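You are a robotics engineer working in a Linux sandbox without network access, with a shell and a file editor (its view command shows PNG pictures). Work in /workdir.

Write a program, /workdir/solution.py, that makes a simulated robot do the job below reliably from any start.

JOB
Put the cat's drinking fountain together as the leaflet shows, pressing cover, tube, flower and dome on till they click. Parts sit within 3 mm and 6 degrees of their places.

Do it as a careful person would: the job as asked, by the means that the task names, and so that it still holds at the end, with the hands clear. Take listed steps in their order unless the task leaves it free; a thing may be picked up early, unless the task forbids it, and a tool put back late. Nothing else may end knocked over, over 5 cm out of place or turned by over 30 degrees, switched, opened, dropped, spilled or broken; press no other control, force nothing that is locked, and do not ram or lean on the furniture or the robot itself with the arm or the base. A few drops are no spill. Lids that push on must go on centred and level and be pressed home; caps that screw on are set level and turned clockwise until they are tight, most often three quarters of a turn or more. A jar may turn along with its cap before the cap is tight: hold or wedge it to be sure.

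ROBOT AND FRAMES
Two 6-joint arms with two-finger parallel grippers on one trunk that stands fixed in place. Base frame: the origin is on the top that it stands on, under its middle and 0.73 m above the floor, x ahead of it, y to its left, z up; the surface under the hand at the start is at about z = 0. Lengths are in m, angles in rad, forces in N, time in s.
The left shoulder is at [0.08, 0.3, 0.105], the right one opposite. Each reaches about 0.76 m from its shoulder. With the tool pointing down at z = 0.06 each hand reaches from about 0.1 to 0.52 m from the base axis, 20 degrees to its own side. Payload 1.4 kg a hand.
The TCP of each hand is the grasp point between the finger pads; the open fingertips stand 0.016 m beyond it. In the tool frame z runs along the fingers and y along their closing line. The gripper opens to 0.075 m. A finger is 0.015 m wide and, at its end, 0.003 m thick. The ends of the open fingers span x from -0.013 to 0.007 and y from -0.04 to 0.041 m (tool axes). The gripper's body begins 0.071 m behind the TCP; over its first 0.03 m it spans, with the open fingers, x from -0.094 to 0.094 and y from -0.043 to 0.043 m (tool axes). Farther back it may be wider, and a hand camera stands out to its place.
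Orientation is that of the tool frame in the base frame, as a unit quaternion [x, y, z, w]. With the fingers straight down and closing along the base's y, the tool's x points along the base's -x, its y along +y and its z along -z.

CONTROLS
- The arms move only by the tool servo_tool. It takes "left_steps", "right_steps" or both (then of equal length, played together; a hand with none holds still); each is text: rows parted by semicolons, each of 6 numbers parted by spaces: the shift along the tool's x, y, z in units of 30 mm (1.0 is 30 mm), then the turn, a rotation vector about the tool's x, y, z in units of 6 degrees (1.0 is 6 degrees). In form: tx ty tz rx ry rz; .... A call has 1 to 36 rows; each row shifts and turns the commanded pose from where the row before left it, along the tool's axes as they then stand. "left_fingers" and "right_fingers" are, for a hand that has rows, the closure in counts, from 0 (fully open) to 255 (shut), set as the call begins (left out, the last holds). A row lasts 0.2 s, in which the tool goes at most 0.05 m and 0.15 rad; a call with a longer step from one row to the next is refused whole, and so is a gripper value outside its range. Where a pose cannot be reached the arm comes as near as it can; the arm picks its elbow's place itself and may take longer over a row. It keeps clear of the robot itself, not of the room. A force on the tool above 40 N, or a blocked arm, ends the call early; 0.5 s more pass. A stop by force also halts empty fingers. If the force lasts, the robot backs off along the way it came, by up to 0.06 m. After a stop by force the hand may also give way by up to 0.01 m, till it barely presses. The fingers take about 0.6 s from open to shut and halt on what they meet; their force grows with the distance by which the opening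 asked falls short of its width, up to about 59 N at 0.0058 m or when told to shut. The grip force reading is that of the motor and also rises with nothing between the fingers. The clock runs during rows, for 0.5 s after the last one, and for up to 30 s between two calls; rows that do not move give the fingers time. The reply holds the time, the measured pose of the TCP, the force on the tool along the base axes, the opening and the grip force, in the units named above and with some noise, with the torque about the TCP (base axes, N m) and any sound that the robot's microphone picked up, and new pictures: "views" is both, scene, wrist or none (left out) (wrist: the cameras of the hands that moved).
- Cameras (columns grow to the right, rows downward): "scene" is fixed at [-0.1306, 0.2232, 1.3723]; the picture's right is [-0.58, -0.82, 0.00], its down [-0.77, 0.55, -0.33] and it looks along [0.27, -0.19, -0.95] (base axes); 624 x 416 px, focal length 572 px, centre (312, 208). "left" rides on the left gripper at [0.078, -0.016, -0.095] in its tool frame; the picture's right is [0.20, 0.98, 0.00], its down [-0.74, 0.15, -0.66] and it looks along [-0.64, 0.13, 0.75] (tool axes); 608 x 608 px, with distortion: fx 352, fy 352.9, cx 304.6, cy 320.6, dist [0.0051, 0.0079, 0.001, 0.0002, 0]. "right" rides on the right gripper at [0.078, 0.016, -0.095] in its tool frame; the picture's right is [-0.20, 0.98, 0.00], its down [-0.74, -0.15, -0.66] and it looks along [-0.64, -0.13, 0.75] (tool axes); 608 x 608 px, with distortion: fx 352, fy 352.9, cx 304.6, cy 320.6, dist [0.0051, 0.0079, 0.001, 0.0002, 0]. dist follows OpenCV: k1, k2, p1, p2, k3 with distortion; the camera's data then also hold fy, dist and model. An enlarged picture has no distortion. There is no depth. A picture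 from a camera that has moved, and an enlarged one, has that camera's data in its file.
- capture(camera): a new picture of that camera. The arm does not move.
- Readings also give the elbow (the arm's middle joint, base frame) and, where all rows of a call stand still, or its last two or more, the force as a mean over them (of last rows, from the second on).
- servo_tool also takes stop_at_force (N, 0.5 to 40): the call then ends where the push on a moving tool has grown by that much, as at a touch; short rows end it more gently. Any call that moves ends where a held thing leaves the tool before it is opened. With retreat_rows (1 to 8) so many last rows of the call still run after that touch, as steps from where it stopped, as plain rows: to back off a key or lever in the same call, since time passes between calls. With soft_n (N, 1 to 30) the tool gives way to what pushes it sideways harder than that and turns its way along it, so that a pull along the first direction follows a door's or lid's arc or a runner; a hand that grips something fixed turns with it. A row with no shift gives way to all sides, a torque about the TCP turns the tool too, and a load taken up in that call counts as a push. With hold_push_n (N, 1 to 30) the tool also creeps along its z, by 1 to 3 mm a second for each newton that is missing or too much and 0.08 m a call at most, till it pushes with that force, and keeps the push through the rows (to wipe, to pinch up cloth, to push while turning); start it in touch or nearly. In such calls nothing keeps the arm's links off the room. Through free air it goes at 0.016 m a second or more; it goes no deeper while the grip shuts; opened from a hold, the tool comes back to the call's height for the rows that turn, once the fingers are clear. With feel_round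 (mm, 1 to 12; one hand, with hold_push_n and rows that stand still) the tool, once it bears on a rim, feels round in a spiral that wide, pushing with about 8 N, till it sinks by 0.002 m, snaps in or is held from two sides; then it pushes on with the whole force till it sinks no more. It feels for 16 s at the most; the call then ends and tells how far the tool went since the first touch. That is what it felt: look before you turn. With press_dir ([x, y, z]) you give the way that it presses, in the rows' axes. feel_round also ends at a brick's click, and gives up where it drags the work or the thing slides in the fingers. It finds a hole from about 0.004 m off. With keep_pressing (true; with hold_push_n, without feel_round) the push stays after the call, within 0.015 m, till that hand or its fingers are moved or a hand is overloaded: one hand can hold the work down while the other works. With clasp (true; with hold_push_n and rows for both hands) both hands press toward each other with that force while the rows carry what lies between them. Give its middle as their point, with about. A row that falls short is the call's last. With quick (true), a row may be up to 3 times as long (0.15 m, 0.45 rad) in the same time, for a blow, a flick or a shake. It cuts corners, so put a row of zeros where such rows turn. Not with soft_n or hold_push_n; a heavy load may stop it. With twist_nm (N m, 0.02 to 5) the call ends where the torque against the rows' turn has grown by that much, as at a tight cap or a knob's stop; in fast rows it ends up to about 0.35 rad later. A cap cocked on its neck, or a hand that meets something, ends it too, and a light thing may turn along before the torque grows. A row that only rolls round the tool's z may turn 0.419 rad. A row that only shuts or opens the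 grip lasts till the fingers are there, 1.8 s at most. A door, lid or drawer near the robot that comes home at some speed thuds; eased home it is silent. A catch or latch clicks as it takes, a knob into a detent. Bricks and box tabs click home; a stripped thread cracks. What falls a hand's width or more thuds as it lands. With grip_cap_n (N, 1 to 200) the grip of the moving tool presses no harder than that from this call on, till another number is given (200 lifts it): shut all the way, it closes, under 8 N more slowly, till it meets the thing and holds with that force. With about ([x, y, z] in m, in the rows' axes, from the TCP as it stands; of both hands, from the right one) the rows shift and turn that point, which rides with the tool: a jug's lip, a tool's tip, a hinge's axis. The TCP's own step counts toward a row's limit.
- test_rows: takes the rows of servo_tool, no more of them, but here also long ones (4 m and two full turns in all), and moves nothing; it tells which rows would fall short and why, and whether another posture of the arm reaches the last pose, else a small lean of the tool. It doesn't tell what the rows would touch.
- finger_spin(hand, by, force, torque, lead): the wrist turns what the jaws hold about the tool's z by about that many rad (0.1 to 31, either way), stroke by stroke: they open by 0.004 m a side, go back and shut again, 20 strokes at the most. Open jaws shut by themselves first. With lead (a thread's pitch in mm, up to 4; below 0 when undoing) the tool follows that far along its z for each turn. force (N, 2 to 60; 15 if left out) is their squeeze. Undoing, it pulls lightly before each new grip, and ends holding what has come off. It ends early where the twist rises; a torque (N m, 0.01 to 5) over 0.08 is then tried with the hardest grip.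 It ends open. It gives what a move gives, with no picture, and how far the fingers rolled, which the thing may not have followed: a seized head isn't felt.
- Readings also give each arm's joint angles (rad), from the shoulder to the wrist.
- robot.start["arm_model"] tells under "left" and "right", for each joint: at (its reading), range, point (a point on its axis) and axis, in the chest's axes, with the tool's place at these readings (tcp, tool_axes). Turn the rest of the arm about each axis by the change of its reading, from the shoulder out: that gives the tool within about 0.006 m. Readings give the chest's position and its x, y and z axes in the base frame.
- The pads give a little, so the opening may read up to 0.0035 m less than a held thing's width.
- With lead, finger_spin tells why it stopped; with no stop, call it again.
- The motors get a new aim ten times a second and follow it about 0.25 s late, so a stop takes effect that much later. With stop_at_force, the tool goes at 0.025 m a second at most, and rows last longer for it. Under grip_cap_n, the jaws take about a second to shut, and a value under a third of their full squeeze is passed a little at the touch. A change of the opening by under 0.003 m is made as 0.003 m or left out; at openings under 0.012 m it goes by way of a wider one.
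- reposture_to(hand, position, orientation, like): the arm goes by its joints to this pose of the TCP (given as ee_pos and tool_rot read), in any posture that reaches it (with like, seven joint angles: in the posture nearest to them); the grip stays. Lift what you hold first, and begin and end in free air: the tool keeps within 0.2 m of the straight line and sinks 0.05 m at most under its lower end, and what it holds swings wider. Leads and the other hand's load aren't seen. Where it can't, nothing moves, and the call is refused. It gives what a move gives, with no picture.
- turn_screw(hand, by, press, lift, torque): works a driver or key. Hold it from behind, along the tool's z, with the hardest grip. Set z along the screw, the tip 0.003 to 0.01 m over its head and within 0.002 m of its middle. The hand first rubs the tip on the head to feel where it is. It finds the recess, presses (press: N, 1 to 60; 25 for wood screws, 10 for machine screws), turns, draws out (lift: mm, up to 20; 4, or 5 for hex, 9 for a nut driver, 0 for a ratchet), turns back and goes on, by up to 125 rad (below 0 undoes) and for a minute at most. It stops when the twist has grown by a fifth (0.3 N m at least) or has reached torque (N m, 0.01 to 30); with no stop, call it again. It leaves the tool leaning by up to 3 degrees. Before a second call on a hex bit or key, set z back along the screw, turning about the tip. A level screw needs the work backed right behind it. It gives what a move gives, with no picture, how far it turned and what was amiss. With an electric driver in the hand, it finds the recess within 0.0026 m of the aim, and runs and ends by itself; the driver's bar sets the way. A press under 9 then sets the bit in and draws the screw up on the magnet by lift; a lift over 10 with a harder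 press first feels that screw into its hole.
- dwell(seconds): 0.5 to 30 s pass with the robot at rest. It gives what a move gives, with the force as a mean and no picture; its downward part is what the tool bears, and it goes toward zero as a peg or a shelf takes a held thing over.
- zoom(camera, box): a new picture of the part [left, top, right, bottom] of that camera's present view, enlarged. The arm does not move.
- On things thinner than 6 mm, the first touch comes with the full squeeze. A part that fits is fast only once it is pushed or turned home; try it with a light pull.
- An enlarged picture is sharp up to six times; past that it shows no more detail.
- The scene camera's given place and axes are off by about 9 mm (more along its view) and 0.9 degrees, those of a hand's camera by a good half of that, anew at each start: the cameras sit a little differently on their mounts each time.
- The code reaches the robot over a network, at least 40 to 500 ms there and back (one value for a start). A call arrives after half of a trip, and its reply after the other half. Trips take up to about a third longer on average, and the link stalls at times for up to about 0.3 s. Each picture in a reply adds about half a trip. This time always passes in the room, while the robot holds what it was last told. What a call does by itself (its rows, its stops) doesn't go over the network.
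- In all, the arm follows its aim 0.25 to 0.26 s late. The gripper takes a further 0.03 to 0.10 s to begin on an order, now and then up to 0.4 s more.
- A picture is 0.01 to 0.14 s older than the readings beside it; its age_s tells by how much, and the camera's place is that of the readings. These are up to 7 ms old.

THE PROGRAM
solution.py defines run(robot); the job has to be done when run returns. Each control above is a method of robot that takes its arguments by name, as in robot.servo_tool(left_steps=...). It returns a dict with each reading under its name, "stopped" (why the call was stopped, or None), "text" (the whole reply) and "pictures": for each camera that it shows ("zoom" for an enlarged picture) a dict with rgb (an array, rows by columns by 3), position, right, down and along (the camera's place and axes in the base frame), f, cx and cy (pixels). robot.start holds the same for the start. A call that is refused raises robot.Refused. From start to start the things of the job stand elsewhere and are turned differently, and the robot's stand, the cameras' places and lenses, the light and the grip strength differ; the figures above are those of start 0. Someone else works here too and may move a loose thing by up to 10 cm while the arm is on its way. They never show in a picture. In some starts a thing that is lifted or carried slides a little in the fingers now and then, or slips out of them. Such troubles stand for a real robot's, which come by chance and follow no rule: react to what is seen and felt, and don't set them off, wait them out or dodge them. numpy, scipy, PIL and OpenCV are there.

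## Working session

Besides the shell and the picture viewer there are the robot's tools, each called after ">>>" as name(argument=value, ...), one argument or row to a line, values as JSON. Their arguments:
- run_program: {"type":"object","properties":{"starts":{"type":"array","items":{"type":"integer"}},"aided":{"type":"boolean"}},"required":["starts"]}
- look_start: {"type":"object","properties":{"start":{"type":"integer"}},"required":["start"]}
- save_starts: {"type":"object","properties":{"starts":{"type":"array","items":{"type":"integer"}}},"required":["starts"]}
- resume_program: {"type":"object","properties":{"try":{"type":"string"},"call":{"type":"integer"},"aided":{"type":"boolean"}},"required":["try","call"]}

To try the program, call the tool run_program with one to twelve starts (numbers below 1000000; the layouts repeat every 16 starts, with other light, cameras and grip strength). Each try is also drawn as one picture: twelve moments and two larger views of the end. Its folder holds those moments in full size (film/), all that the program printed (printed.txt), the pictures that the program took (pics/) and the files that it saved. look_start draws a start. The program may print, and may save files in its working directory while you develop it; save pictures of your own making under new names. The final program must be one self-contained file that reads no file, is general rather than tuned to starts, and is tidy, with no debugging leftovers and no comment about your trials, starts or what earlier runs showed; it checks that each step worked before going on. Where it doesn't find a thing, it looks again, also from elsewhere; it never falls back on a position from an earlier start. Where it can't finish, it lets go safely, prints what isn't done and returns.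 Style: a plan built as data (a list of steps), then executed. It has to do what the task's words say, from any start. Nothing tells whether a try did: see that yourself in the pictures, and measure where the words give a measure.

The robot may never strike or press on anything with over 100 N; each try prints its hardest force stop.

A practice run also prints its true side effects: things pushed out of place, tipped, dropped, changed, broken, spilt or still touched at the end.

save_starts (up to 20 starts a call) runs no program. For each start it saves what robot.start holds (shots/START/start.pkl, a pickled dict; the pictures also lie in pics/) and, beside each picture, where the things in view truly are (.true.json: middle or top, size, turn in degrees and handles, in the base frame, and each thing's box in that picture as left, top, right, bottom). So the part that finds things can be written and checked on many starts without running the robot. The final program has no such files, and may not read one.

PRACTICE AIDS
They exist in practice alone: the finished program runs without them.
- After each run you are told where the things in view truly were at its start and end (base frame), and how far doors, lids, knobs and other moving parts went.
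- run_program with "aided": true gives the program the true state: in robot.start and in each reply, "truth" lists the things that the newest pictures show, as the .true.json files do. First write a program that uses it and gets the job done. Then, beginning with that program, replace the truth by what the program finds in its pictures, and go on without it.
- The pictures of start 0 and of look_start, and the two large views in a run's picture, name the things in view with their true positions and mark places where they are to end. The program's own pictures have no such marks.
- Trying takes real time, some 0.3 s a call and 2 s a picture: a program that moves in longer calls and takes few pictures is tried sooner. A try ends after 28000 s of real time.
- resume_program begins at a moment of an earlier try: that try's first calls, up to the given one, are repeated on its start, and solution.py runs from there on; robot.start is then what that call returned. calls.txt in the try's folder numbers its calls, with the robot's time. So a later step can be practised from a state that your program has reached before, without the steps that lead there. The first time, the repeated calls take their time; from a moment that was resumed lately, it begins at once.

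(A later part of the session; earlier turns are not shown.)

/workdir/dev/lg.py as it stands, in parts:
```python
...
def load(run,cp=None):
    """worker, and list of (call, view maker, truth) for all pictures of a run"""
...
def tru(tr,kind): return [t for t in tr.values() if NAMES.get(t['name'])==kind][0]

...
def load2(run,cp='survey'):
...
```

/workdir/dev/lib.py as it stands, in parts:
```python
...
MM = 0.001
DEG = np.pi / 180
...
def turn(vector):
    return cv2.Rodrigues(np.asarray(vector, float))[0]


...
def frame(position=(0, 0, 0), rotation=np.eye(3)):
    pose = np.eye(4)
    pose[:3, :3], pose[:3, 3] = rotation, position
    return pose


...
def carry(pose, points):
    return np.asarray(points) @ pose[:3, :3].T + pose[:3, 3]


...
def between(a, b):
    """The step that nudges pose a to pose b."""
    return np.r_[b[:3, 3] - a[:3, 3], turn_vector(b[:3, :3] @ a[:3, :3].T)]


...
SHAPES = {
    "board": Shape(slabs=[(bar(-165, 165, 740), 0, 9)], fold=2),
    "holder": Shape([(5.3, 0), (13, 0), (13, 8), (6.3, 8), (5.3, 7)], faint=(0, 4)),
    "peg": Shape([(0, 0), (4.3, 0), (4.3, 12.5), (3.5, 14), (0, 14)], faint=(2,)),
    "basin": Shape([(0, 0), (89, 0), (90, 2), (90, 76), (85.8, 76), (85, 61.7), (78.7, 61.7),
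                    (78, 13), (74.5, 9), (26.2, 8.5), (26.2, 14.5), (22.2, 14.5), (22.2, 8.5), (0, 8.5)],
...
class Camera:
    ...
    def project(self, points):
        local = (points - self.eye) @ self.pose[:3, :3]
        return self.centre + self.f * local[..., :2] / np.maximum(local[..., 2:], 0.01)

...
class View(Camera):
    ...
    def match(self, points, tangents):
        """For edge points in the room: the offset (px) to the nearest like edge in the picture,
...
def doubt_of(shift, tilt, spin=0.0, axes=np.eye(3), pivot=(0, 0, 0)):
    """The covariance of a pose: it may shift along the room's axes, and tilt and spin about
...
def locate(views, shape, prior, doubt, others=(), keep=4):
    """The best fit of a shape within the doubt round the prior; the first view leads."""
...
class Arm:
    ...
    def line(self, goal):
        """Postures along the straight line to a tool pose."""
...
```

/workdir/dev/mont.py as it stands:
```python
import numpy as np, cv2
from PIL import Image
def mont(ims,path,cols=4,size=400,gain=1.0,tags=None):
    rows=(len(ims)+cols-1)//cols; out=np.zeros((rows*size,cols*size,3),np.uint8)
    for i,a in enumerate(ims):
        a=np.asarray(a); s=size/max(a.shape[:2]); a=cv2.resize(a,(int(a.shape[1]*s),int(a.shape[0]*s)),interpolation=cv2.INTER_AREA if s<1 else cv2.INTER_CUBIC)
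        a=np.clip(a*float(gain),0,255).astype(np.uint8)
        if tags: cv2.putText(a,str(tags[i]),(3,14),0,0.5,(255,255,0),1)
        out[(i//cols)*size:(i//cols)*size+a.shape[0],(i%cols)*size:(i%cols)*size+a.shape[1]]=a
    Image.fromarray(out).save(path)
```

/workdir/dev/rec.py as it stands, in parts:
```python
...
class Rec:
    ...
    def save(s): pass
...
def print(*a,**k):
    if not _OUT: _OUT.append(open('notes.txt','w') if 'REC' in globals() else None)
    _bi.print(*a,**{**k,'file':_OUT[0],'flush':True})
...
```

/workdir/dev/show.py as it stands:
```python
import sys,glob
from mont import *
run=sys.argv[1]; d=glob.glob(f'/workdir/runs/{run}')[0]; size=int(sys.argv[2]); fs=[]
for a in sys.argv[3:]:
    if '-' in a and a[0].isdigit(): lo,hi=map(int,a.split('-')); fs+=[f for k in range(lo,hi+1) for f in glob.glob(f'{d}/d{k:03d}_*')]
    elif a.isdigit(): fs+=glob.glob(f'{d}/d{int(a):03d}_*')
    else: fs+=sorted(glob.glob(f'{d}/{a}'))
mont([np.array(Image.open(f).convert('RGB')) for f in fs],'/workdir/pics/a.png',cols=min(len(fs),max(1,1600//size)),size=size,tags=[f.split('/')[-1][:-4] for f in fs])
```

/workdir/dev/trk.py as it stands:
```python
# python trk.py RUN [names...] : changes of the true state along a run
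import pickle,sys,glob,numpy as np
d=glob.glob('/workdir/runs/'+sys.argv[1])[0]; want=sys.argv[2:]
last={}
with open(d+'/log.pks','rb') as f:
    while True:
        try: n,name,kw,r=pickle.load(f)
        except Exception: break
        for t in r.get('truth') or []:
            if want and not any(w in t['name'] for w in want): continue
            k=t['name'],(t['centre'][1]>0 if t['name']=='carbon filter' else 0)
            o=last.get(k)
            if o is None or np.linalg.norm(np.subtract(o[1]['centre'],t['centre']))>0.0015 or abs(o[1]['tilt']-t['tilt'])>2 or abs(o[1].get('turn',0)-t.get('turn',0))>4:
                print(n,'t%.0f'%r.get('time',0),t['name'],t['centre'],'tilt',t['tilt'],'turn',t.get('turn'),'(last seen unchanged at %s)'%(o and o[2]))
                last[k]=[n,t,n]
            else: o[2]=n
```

View /workdir/pics/a.png

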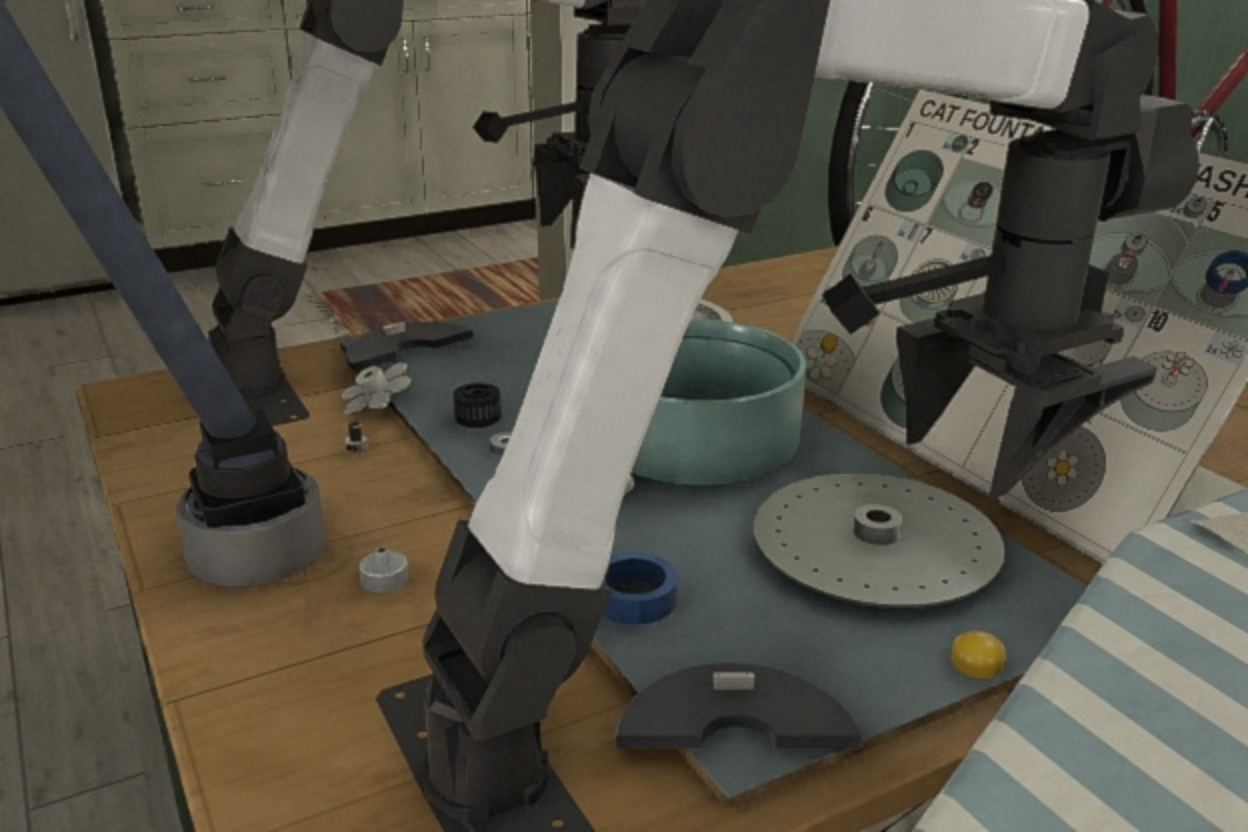

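```bash
cd /workdir/dev; python - <<'E'
import pickle,glob,cv2,numpy as np
ims=[]
for d in sorted(glob.glob('/workdir/runs/039_*'))+sorted(glob.glob('/workdir/runs/038_*'))[:6]:
    n,name,kw,r=pickle.load(open(d+'/log.pks','rb'))
    im=cv2.imdecode(r['pictures']['scene']['rgb'],1)[...,::-1]; im=cv2.resize(im,(400,267)).copy(); s=int(d.split('start')[1]); cv2.putText(im,'%d/%d'%(s,s%16),(5,20),0,0.7,(0,255,255),2); ims.append(im)
    print(s,[(t['name'],t['centre']) for t in r['truth'] if abs(t['centre'][1])>0.4 and abs(t['centre'][1])<0.8 and t['centre'][0]<0.8 and t['centre'][2]>-0.05])
cv2.imwrite('/workdir/pics/a.png',np.vstack([np.hstack(ims[k:k+4]) for k in range(0,16,4)]))
E
```

```text
112 [('linen napkin', [0.568, -0.602, 0.131])]
115 [('linen napkin', [0.568, -0.602, 0.131])]
116 [('linen napkin', [0.568, -0.602, 0.131])]
119 [('linen napkin', [0.568, -0.602, 0.131])]
121 [('linen napkin', [0.568, -0.602, 0.131])]
122 [('linen napkin', [0.568, -0.602, 0.131])]
124 [('linen napkin', [0.568, -0.602, 0.131])]
125 [('linen napkin', [0.568, -0.602, 0.131])]
126 [('linen napkin', [0.568, -0.602, 0.131])]
127 [('linen napkin', [0.568, -0.552, 0.131])]
101 [('linen napkin', [0.568, -0.602, 0.131])]
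102 [('linen napkin', [0.568, -0.602, 0.131])]
103 [('linen napkin', [0.568, -0.602, 0.131])]
104 [('linen napkin', [0.568, -0.602, 0.131])]
107 [('linen napkin', [0.568, -0.552, 0.131])]
108 [('linen napkin', [0.568, -0.602, 0.131])]
```

View /workdir/pics/a.png

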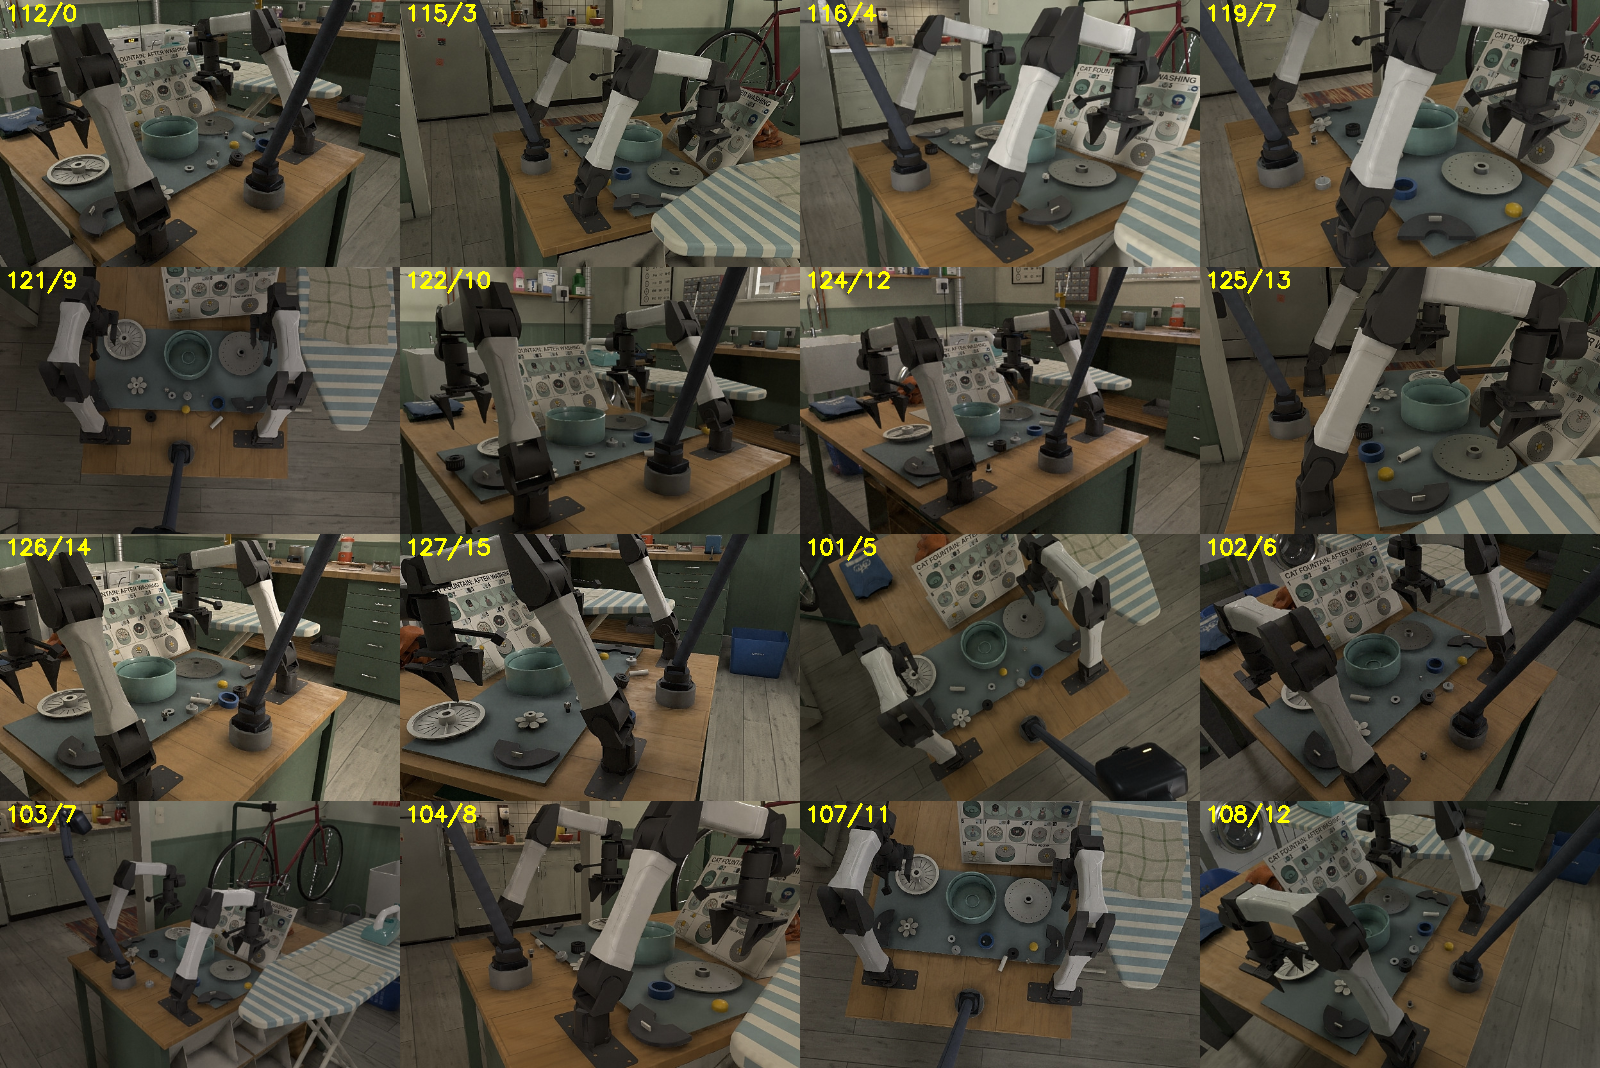

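```bash
cd /workdir/dev; python - <<'E'
import pickle,glob,cv2,numpy as np
ims=[]
for d,dy in (('039_start121',0),('038_start107',0.05),('038_start101',0)):
    n,name,kw,r=pickle.load(open('/workdir/runs/'+d+'/log.pks','rb'))
    p=r['pictures']['scene']; im=cv2.imdecode(p['rgb'],1)[...,::-1]
    xs=np.arange(0.7,-0.0,-0.001); ys=np.arange(-0.3,-0.8,-0.001)
    P=np.stack(np.broadcast_arrays(xs[:,None],ys[None]+dy,0.128),-1)-p['position']
    u=P@p['right']/(P@p['along'])*p['f']+p['cx']; v=P@p['down']/(P@p['along'])*p['f']+p['cy']
    o=cv2.remap(np.ascontiguousarray(im),u.astype(np.float32),v.astype(np.float32),cv2.INTER_CUBIC); o=np.clip(o*1.6,0,255).astype(np.uint8)
    for k in range(0,700,50): cv2.line(o,(0,k),(500,k),(0,255,255),1); cv2.putText(o,'%.2f'%xs[k],(0,k+12),0,0.4,(0,0,255),1)
    for k in range(0,500,50): cv2.line(o,(k,0),(k,700),(0,255,255),1); cv2.putText(o,'%.2f'%ys[k],(k,690),0,0.4,(0,0,255),1)
    ims.append(o)
cv2.imwrite('/workdir/pics/a.png',np.hstack(ims))
E
sed -n 75,149p ../src/50_space.py
```

```text
        if gaps[1].min() < -0.5 * MM:
            raise NoWay(f"the {self.arm.name} arm has no room where it should go")

        @lru_cache(None)
        def margin(*posture):
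            """How much of the wanted clearance there is; less is wanted near a cramped end."""
            apart = np.linalg.norm(places - self.arm.true.pose(np.array(posture))[:3, 3], axis=1)
            wanted = np.minimum(0.016, (slack + 0.12 * apart[:, None]).min(0))
            least = np.minimum(wanted, 0)
            return np.min((self.for_posture(np.array(posture)) - least) / (wanted - least + 1e-6))

        def free(posture, share):
            return (all(span(posture, place) > size for place, size in refused)
                    and margin(*posture) > share)

        for _ in range(tries):
            chains = (self.chain(ends, partial(free, share=share)) for share in (1, 0.6))
            chain = next((chain for chain in chains if chain is not None), None)
            if chain is None:
                raise NoWay(f"the {self.arm.name} arm finds no free way")
            spacing = max(0.04, span(chain[:-1], chain[1:]).sum() / (33 - len(chain)))
            way = [posture for leg in zip(chain, chain[1:]) for posture in sweep(*leg, spacing)]
            obstacle = self.arm.obstacle([*way, *onward])
            if obstacle is None:
                return chain
            if obstacle >= len(way) - 1:
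                break
            refused.append((way[obstacle], min(0.07, 0.8 * span(ends, way[obstacle]).min())))
        raise NoWay(f"the {self.arm.name} arm is not let through")

    def chain(self, ends, free):
        """The shortest chain of free postures between two ends, if there is one."""
        def passable(start, end):
            postures = sweep(start, end)
            return all(map(free, [*postures[-3::-5], *postures]))

        if passable(*ends):
            return ends
        nodes, checked = np.vstack([ends, self.raised(ends)]), set()
        costs = span(nodes[:, None], nodes) + 0.06
        for _ in range(900):
            lengths, before = dijkstra(costs, indices=1, return_predecessors=True)
            if np.isinf(lengths[0]):
                break
            chain = [0]
            while chain[-1] != 1:
                chain.append(before[chain[-1]])
            for a, b in zip(chain, chain[1:]):
                if b != 1 and not free(nodes[b]):
                    costs[b], costs[:, b] = np.inf, np.inf
                    break
                if (a, b) not in checked and not passable(nodes[a], nodes[b]):
                    costs[a, b] = costs[b, a] = np.inf
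                    costs[[a, b]] += 0.03       # steers the search away from here
                    costs[:, [a, b]] += 0.03
                    break
                checked.add((a, b))
            else:
                return nodes[chain]
        return None

    def raised(self, ends):
        """Postures above the two ends of a route and between them, with the tool tipped outward."""
        random, linkage = np.random.default_rng(0), self.arm.true
        shares = np.r_[np.zeros(90), np.ones(90), random.random(60)]
        seeds = ends[0] + shares[:, None] * (ends[1] - ends[0])
        goals = []
        for tool in linkage.pose(seeds):
            rise, spread = random.uniform(0.01, 0.16), random.choice([0.15, 0.3, 0.9])
            left = unit(np.cross(Z, tool[:3, 3] - linkage.points[0]))
            up = Z if random.random() < 0.8 else -tool[:3, 2]
            shift = rise * (up + spread * random.standard_normal(3) * [1, 1, 0.3])
            goals.append(nudged(tool, np.r_[shift, -left * random.uniform(0, 4) * rise]))
        postures, reached = linkage.solve(goals, seeds)
        return postures[reached]
```

View /workdir/pics/a.png

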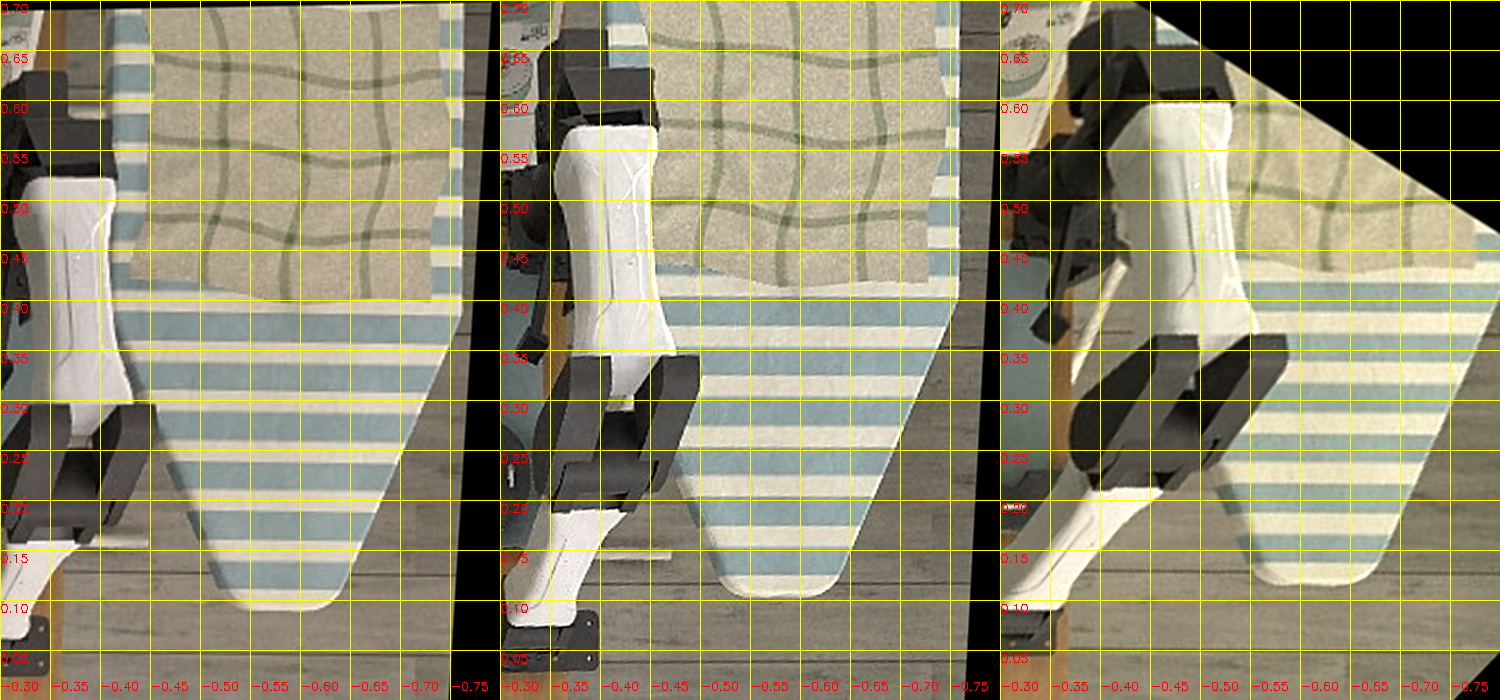

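```bash
cd /workdir; awk '/STEP dish/{f=1} f' runs/039_start127/notes.txt | cut -c1-170 | sed -n 4,36p; python dev/trk.py 039_start127 dish | cut -c1-100 | tail -4; python - <<'E'
import pickle
with open('/workdir/runs/039_start127/log.pks','rb') as f:
    while True:
        n,name,kw,r=pickle.load(f)
        if n in(532,560,566,575): print(n,[t for t in r['truth'] if t['name'] in('filter dish','carbon filter')])
        if n>575: break
E
```

```text
#538 t944 inspect filter sup 0.67 n145 err[ 1.4 -3.5  0.2] tilt 0.7/0 pic 110
#540 t946 test right 8 right hand would fall short: row 6, 7, 8 (row 6: the arm would meet the robot's body; short by 0.012 m and 0.175 rad; no clear posture reaches the 
#543 t951 test right 8 right hand would fall short: row 6, 7, 8 (row 6: the arm would meet the robot's body; short by 0.012 m and 0.175 rad; no clear posture reaches the 
#548 t959 take filter sup 0.69 n125 err[ 0.8 -1.4  0.6] tilt 0.8/0 pic 111 [-0.7  2.3  0.4  1.   0.7 -0.3]
#553 t967 reached [ 0.6  0.3 -1.3 -0.  -0.1  0.2]
#554 t969 gap 0.0031
#556 t970 grip filter sup 0.66 n96 err[ 0.7 -1.9  0.6] tilt 1.0/0 pic 112 [ 0.1 -0.2  2.  -0.2 -0.2  0.4]
#559 t978 grip filter sup 0.65 n96 err[-1.7  1.2 -0.2] tilt 1.9/0 pic 113 [ 0.1  0.5 -0.2 -1.2  0.1  0.1]
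#564 t987 compare l pic 114 0.61/124 0.42/234 [ 3.2  4.2 -0.5] [ 3.2  1.6 -0.3 -1.1  0.3  1.8]
#565 t987 compare r pic 115 0.65/95 0.71/202 [ 2.9  1.6 -1.1] [ 2.3  1.7 -0.9 -0.   0.2 -0.2]
#565 t987 measure [ 2.8  1.5 -0.8 -0.5  0.2  0.7] to home [ 2.9  1.  24.7 -0.7  0.4  0.9]
#567 t991 compare l pic 116 0.55/122 0.42/231 [ 3.2  4.1 -0.5] [ 3.5  1.7 -0.2 -0.5  0.4  2.5]
#568 t991 compare r pic 117 0.68/95 0.72/201 [ 2.7  1.5 -1.3] [ 3.1  2.  -0.8  0.3  0.2  0.9]
#568 t991 measure [0.4 0.4 0.2 0.2 0.1 0.6] to home [ 1.2  1.4 25.   1.6 -1.3  0.4]
#568 t991 miss [-0.7 -0.7  2.3 -0.3 -0.1 -0.4]
#570 t994 compare l pic 118 0.57/123 0.42/233 [ 3.3  4.1 -0.6] [ 3.1  1.5 -0.3 -1.   0.3  2. ]
#571 t994 compare r pic 119 0.63/96 0.69/200 [ 2.6  1.6 -1.3] [ 2.   1.3  0.2 -1.3  0.4 -0. ]
#571 t994 measure [-0.3 -0.5 -0.2 -0.4  0.1 -0.2] to home [ 0.2 -0.  25.2  0.7 -1.4 -0.3]
#571 t994 miss [ 0.3  0.7  2.2  0.6 -0.1  0.3]
#572 t998 entered [-1.1 -0.3  9.5 -0.7  0.1 -0.1] [3.1, 3.4, 2.8]
#573 t998 compare l pic 120 0.54/114 0.46/237 [ 3.2  3.7 -0.5] [ 4.1 -2.9 -2.1 -0.7  1.6  1. ]
#574 t998 compare r pic 121 0.59/90 0.66/208 [ 3.   1.3 -0.9] [ 2.6  1.2  0.3  0.1  0.2 -0.6]
#574 t998 measure [ 0.7 -0.5  0.8  0.2  0.3 -0.5] to home [-0.4 -0.8 10.3 -0.5  0.3 -0.5]
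#578 t1006 compare l pic 122 0.54/123 0.40/235 [ 2.9  3.9 -0.6] [ 2.6  4.2  1.1 -0.3  0.2  2.5]
#579 t1006 compare r pic 123 0.67/94 0.67/186 [ 2.3  1.9 -1.4] [ 2.8  2.3 -1.1  0.4  0.4  1.1]
#579 t1006 measure [-1.1  1.3 -0.7  0.3 -0.1  0.6] to home [-0.5  2.  28.8  2.  -2.   0.7]
#579 t1006 miss [ 1.1 -1.2 -1.5 -0.4  0.2 -0.7]
#582 t1013 compare l pic 124 0.53/124 0.41/235 [ 2.8  3.8 -0.6] [ 3.2  0.2 -0.5 -0.2  0.3  1.7]
#583 t1013 compare r pic 125 0.68/96 0.67/197 [ 3.2  1.5 -1. ] [ 2.5  1.8 -0.5  0.2  0.  -0.2]
#583 t1013 measure [ 0.3 -0.5  0.4  0.1 -0.1 -0.2] to home [ 1.3 -0.1 27.5  1.6 -1.9 -0.1]
#583 t1013 miss [-0.7  0.9 -0.2 -0.1  0.2  0.1]
#586 t1019 compare l pic 126 0.56/124 0.42/236 [ 2.8  3.7 -0.7] [ 3.9 -0.4 -1.3 -1.2  0.4  1.7]
#587 t1019 compare r pic 127 0.68/95 0.70/192 [ 3.5  1.  -1.1] [ 3.2  0.8 -1.3  0.   0.1  0.1]
524 t925 filter dish [0.375, 0.034, 0.131] tilt 1 turn None (last seen unchanged at 523)
526 t927 filter dish [0.375, 0.034, 0.122] tilt 0 turn None (last seen unchanged at 525)
528 t929 filter dish [0.375, 0.034, 0.073] tilt 0 turn None (last seen unchanged at 527)
529 t931 filter dish [0.374, 0.035, 0.072] tilt 0 turn None (last seen unchanged at 528)
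532 [{'name': 'filter dish', 'centre': [0.374, 0.035, 0.072], 'size': [0.167, 0.167, 0.025], 'yaw': 49.0, 'tilt': 0, 'foot_top_z': [0.059, 0.084]}, {'name': 'carbon filter', 'centre': [0.243, 0.357, 0.019], 'size': [0.067, 0.141, 0.02], 'yaw': 90.0, 'tilt': 0, 'foot_top_z': [0.009, 0.029]}, {'name': 'carbon filter', 'centre': [0.243, -0.287, 0.019], 'size': [0.067, 0.141, 0.02], 'yaw': -90.0, 'tilt': 0, 'foot_top_z': [0.009, 0.029]}]
560 [{'name': 'filter dish', 'centre': [0.374, 0.035, 0.072], 'size': [0.167, 0.167, 0.025], 'yaw': 49.0, 'tilt': 0, 'foot_top_z': [0.059, 0.084]}, {'name': 'carbon filter', 'centre': [0.243, 0.357, 0.019], 'size': [0.067, 0.141, 0.02], 'yaw': 90.0, 'tilt': 0, 'foot_top_z': [0.009, 0.029]}, {'name': 'carbon filter', 'centre': [0.383, -0.001, 0.097], 'size': [0.067, 0.141, 0.02], 'yaw': -79.0, 'tilt': 2, 'foot_top_z': [0.085, 0.109]}]
566 [{'name': 'filter dish', 'centre': [0.374, 0.035, 0.072], 'size': [0.167, 0.167, 0.025], 'yaw': 49.0, 'tilt': 0, 'foot_top_z': [0.059, 0.084]}, {'name': 'carbon filter', 'centre': [0.243, 0.357, 0.019], 'size': [0.067, 0.141, 0.02], 'yaw': 90.0, 'tilt': 0, 'foot_top_z': [0.009, 0.029]}, {'name': 'carbon filter', 'centre': [0.381, -0.001, 0.097], 'size': [0.067, 0.141, 0.02], 'yaw': -80.0, 'tilt': 1, 'foot_top_z': [0.086, 0.109]}]
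575 [{'name': 'filter dish', 'centre': [0.374, 0.035, 0.072], 'size': [0.167, 0.167, 0.025], 'yaw': 49.0, 'tilt': 0, 'foot_top_z': [0.059, 0.084]}, {'name': 'carbon filter', 'centre': [0.243, 0.357, 0.019], 'size': [0.067, 0.141, 0.02], 'yaw': 90.0, 'tilt': 0, 'foot_top_z': [0.009, 0.029]}, {'name': 'carbon filter', 'centre': [0.38, -0.002, 0.1], 'size': [0.067, 0.141, 0.02], 'yaw': -80.0, 'tilt': 2, 'foot_top_z': [0.087, 0.112]}]
```

```bash
cd /workdir/dev; grep -n "dish" ../runs/039_start127/notes.txt | grep -v "filter:" | cut -c1-150 | head; python show.py 039_start127 520 100 101 102 114 115 121; grep -n "def fix_spin" -A22 ../src/40_find.py; grep -n "def spin_doubt" -A6 ../src/*.py
```

```text
4:   dish err[ 1.  -0.1  0.6] tilt 0.1/0
227:#495 t871 inspect dish sup 0.66 n427 err[2.4 0.5 0.9] tilt 0.2/0 pic 100
228:#501 t885 take dish sup 0.68 n395 err[0.6 0.9 0.5] tilt 0.3/0 pic 101 [-1.8  0.3 -0.3 -0.5  0.2  1.5]
231:#508 t896 grip dish sup 0.67 n330 err[0.9 0.4 1.4] tilt 0.4/0 pic 102 [-2.2  0.3 -2.2 -0.2 -0.2  0.4]
232:#511 t901 grip dish sup 0.65 n328 err[-0.3 -0.8  0. ] tilt 0.4/0 pic 103 [-0.2  0.3 -0.   0.  -0.  -0.1]
249:#532 t934 STEP dish True real 3733 cpu 152 rss 369
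251:CHECKPOINT dish call 532
332:#634 t1085 doubtful dish sup 0.43 n240 err[ 1.5 -0.4  0.3] tilt 0.4/0 pic
333:#634 t1085 inspect dish sup 0.43 n240 err[ 1.5 -0.4  0.3] tilt 0.4/0 pic 150
392:#710 t1206 doubtful dish sup 0.43 n233 err[1.4 0.2 0.4] tilt 0.4/0 pic
142:def fix_spin(view, shape, pose, others=()):
143-    """The pose turned about its own axis so that its edges suit the picture best."""
144-    if shape.fold < 2:
145-        return pose
146-    poses = [pose @ frame(rotation=turn(spin * DEG * Z)) for spin in np.arange(0, 360 / shape.fold, 4)]
147-    edges = [view.visible_edges(shape, option, others) for option in poses]
148-    return poses[int(np.argmax([np.sum(np.exp(-edge_terms(view, *seen, option)[1] ** 2 / 8))
149-                                if len(seen[0]) else 0 for seen, option in zip(edges, poses)]))]
150-
151-
152-def calibrate(arms, sightings):
153-    """Fits the errors of both arms to what they saw of things that stand level.
154-
155-    sightings: for each thing its shape, the height that it stands at, and (view, fit) pairs."""
156-    spreads = np.r_[np.array([0.5, 0.8, 1.4, 3.5, 1.7, 2, 0.3, 1.1]) * DEG,
157-                    [1.2 * MM] * 3, [1.2 * MM] * 3, [0.2 * DEG] * 3]
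158-    views = list({view for _, _, pairs in sightings for view, _ in pairs})
159-    starts = [levelled(pairs[0][1].pose, level) for _, level, pairs in sightings]
160-    terms = []
161-    for index, (shape, _, pairs) in enumerate(sightings):
162-        for view, fit in pairs:
163-            doubt = fit.doubt + doubt_of(0.7 * MM, 0.2 * DEG, 0.2 * DEG if shape.fold else 10)
164-            terms.append((index, view, inverse(view.pose) @ fit.pose,
../src/40_find.py:138:def spin_doubt(shape):
../src/40_find.py-139-    return 0.0 if shape.fold == 0 else 8 * DEG
../src/40_find.py-140-
../src/40_find.py-141-
../src/40_find.py-142-def fix_spin(view, shape, pose, others=()):
../src/40_find.py-143-    """The pose turned about its own axis so that its edges suit the picture best."""
../src/40_find.py-144-    if shape.fold < 2:
```

View /workdir/pics/a.png

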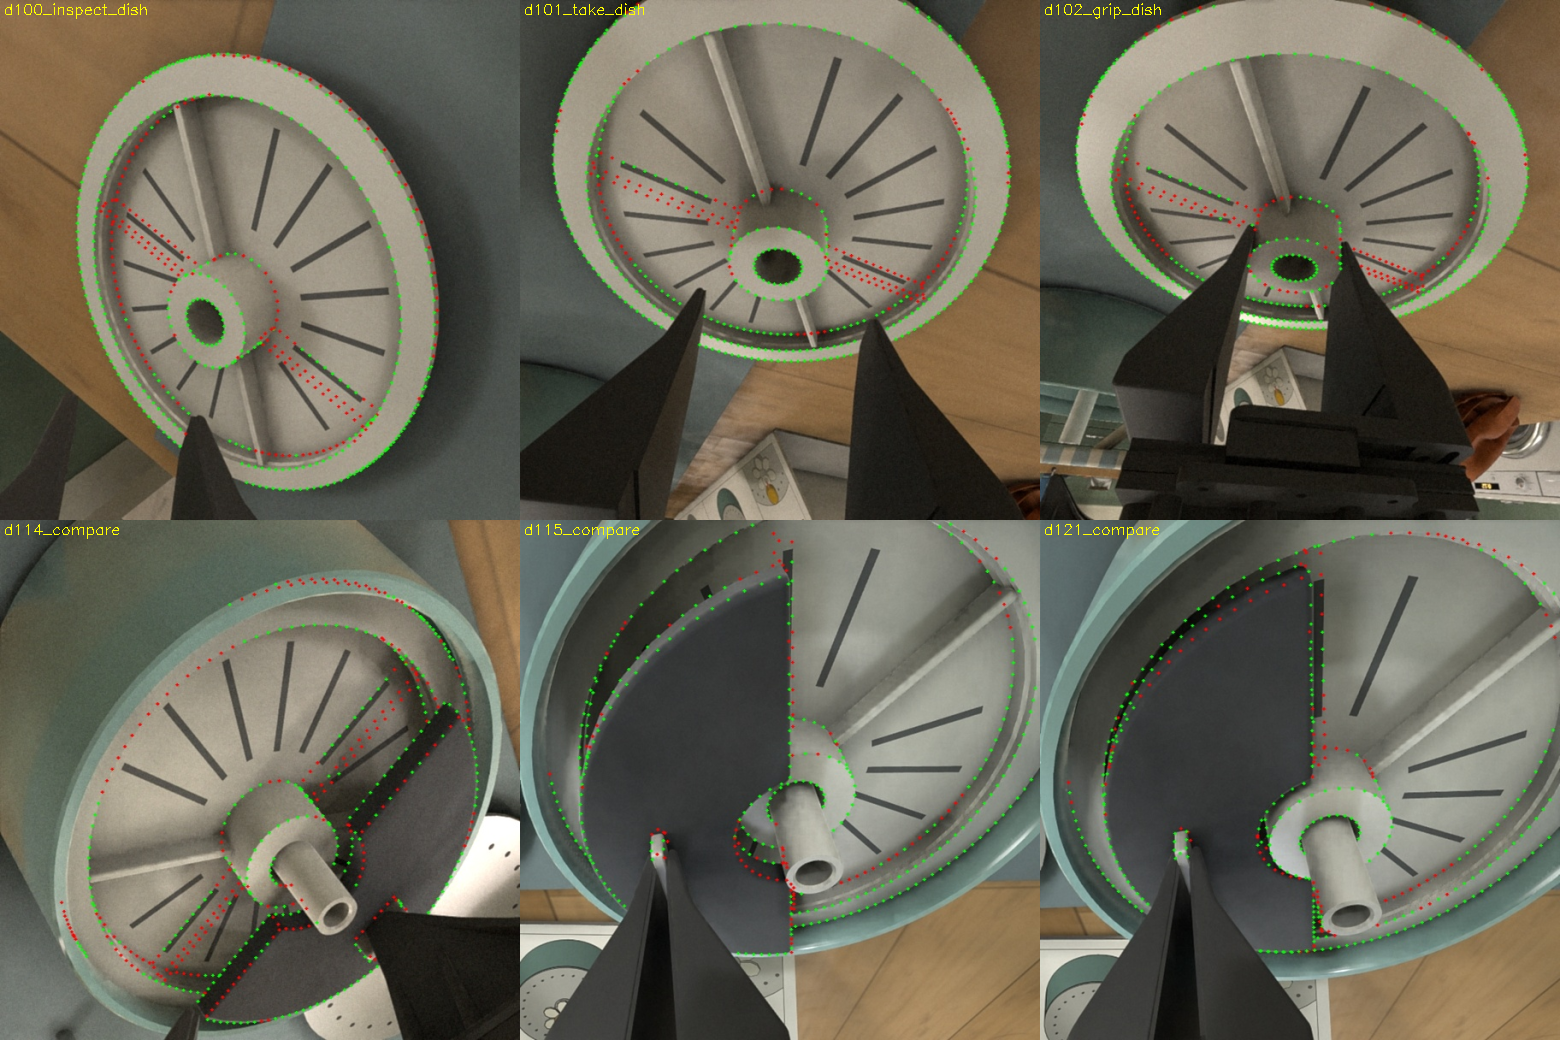

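```bash
cd /workdir/dev; cat > t65.py <<'E'
from lg import *
ims=[]
for run,n in (('039_start127',501),('039_start112',None),('039_start125',None)):
    w,V,R=load2(run,'tube')
    if n is None:
        import re
        n=[int(re.match(r'#(\d+)',l)[1]) for l in open('/workdir/runs/'+run+'/notes.txt') if 'take dish' in l][0]
    mk,tr=V[n]; v=mk(); t=tru(tr,'dish'); S=SHAPES['dish']
    T=frame(np.array(t['centre'])-Z*S.height/2,turn(Z*DEG*t['yaw']))
    f=locate([v],S,T,doubt_of(2*MM,1*DEG,1*DEG)); print(run,t['yaw'],f.support,between(T,f.pose)/U)
    a,r=np.meshgrid(np.arange(0,360,0.25)*DEG,np.arange(15,75,0.2)*MM)
    P=carry(f.pose,np.stack([r*np.cos(a),r*np.sin(a),0*r+3.5*MM],-1).reshape(-1,3)); u=v.project(P).reshape(*r.shape,2).astype(np.float32)
    o=cv2.remap(v.rgb,u,None,cv2.INTER_CUBIC); o=np.clip(o*(170/np.percentile(o,80)),0,255).astype(np.uint8)
    for k in range(0,360,10): cv2.line(o,(k*4,0),(k*4,8),(255,0,0),1); cv2.putText(o,str(k),(k*4,20),0,0.35,(255,0,0),1)
    for k in range(20,75,10): cv2.line(o,(0,(k-15)*5),(10,(k-15)*5),(255,0,0),1); cv2.putText(o,str(k),(12,(k-15)*5),0,0.35,(255,0,0),1)
    ims.append(o)
    g=o[(44-15)*5:(48-15)*5].mean((0,2)); from scipy.signal import find_peaks,peak_widths
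    p=find_peaks(-g,prominence=45)[0]; wd=peak_widths(-g,p); print(((wd[2]+wd[3])/8).round(1).tolist(),(wd[0]/4*DEG*46).round(1).tolist())
Image.fromarray(np.vstack(ims)).save('/workdir/pics/a.png')
E
python t65.py; sed -n 95,183p ../src/10_shape.py
```

```text
039_start127 36.0 0.777592330792238 [ 0.6  0.8  0.5 -0.3 -0.   0.8]
[19.3, 39.5, 59.6, 85.2, 120.2, 140.2, 160.3, 180.3, 200.2, 220.1, 239.9, 261.1, 274.4, 299.4, 319.2, 339.2] [2.5, 2.4, 2.5, 9.4, 2.7, 2.5, 2.5, 2.5, 2.5, 2.4, 2.5, 5.4, 10.2, 2.5, 2.5, 2.6]
039_start112 129.0 0.7418348142660172 [ 3.2  1.2  0.6 -0.1 -0.3  0.9]
[19.1, 39.3, 59.5, 90.1, 119.6, 139.5, 159.3, 198.9, 218.6, 238.4, 267.6, 298.3, 318.5, 338.7] [2.6, 2.5, 2.6, 14.5, 2.6, 2.5, 2.5, 2.4, 2.5, 2.6, 14.1, 2.6, 2.6, 2.5]
039_start125 -7.0 0.8151792588755068 [ 1.2 -1.  -0.3  0.3  0.   0.1]
[20.6, 40.6, 60.4, 85.4, 97.6, 119.8, 139.6, 159.5, 179.5, 199.5, 219.5, 239.7, 262.2, 274.1, 300.3, 320.5, 340.6] [2.6, 2.6, 2.5, 4.7, 6.7, 2.5, 2.5, 2.6, 2.5, 3.0, 2.5, 2.5, 7.1, 3.8, 2.5, 2.5, 2.6]
                continue
            cosine = (r0 + (r1 - r0) / (z1 - z0) * (eye[2] - z0)) / (np.hypot(*eye[:2]) + 1e-9)
            if abs(cosine) < 1:
                for a in np.arctan2(eye[1], eye[0]) + np.arccos(cosine) * np.array([-1, 1]):
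                    side = np.array([[*polar(r0, a), z0], [*polar(r1, a), z1]])
                    edges.append(along(side, self.spacing))
        edges = np.vstack(edges)
        return edges[:, :3] * MM, edges[:, 3:]

    def holds(self, points):
        x, y, z = np.moveaxis(points / MM, -1, 0)
        inside = self.body.holds(np.hypot(x, y), z) if self.body else np.zeros(x.shape, bool)
        for raster, low, top in self.slabs:
            level = (z > low + 0.2) & (z < top - 0.2)
            inside[level] |= raster.holds(x[level], y[level])
        return inside

    def hides(self, points, eye):
        """Which of the points lie behind this shape as seen from eye (all in its own frame)."""
        rays = eye - points
        with np.errstate(divide="ignore", invalid="ignore"):
            a = (self.corners.min(0) - points) / rays
            b = (self.corners.max(0) - points) / rays
        first = np.clip(np.nanmax(np.minimum(a, b), 1), 0, 1)
        last = np.clip(np.nanmin(np.maximum(a, b), 1), 0, 1)
        near = last > first
        shares = first[near, None] + (last - first)[near, None] * np.linspace(0, 1, 64)
        hidden = np.zeros(len(points), bool)
        hidden[near] = self.holds(points[near, None] + shares[..., None] * rays[near, None]).any(1)
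        return hidden


class Oval(Shape):
    """A soft round shape as it is when fingers press it along its y to a share of its width."""

    def __init__(self, shape, share):
        vars(self).update(vars(shape))
        self.stretch = np.array([1.25 - share / 4, share, 1])

    def edges(self, eye):
        points, tangents = super().edges(eye / self.stretch)
        return points * self.stretch, unit(tangents * self.stretch)

    def hides(self, points, eye):
        return super().hides(points / self.stretch, eye / self.stretch)


class Block:
    """A convex body, given by its corners in mm."""

    def __init__(self, corners):
        self.hull = ConvexHull(np.array(corners) * MM)
        self.faces = np.unique(self.hull.equations.round(6), axis=0)

    def distance(self, points):
        return (points @ self.faces[:, :3].T + self.faces[:, 3]).max(-1)

    def skin(self, spacing):
        """Points all over its surface."""
        points = []
        for corners in self.hull.points[self.hull.simplices]:
            n = int(np.ptp(corners, axis=0).max() / spacing) + 1
            shares = np.array([(i, j, n - i - j) for i in range(n + 1) for j in range(n + 1 - i)])
            points.append(shares @ corners / n)
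        points = np.vstack([self.hull.points, *points])
        return points[np.unique(np.round(points / spacing), axis=0, return_index=True)[1]]

    def hides(self, points, eye):
        outside = points @ self.faces[:, :3].T + self.faces[:, 3]
        change = (eye - points) @ self.faces[:, :3].T
        shares = -outside / np.where(np.abs(change) < 1e-12, 1e-12, change)
        first = np.where(change < 0, shares, 0).max(1, initial=0)
        return first < np.where(change >= 0, shares, 1).min(1, initial=1)


def box(xs, ys, zs):
    return Block([(x, y, z) for x in xs for y in ys for z in zs])


def post(radius, bottom, top):
    ring = np.c_[polar(radius, np.arange(12) * 30 * DEG), np.zeros(12)]
    return Block(np.vstack([ring + bottom, ring + top]))


def surround(shape, pose, margin):
    """Points that mark out a thing with some room round it."""
    sides = margin * np.vstack([np.eye(3), -np.eye(3)])
    return (carry(pose, shape.corners)[:, None] + sides).reshape(-1, 3)
```

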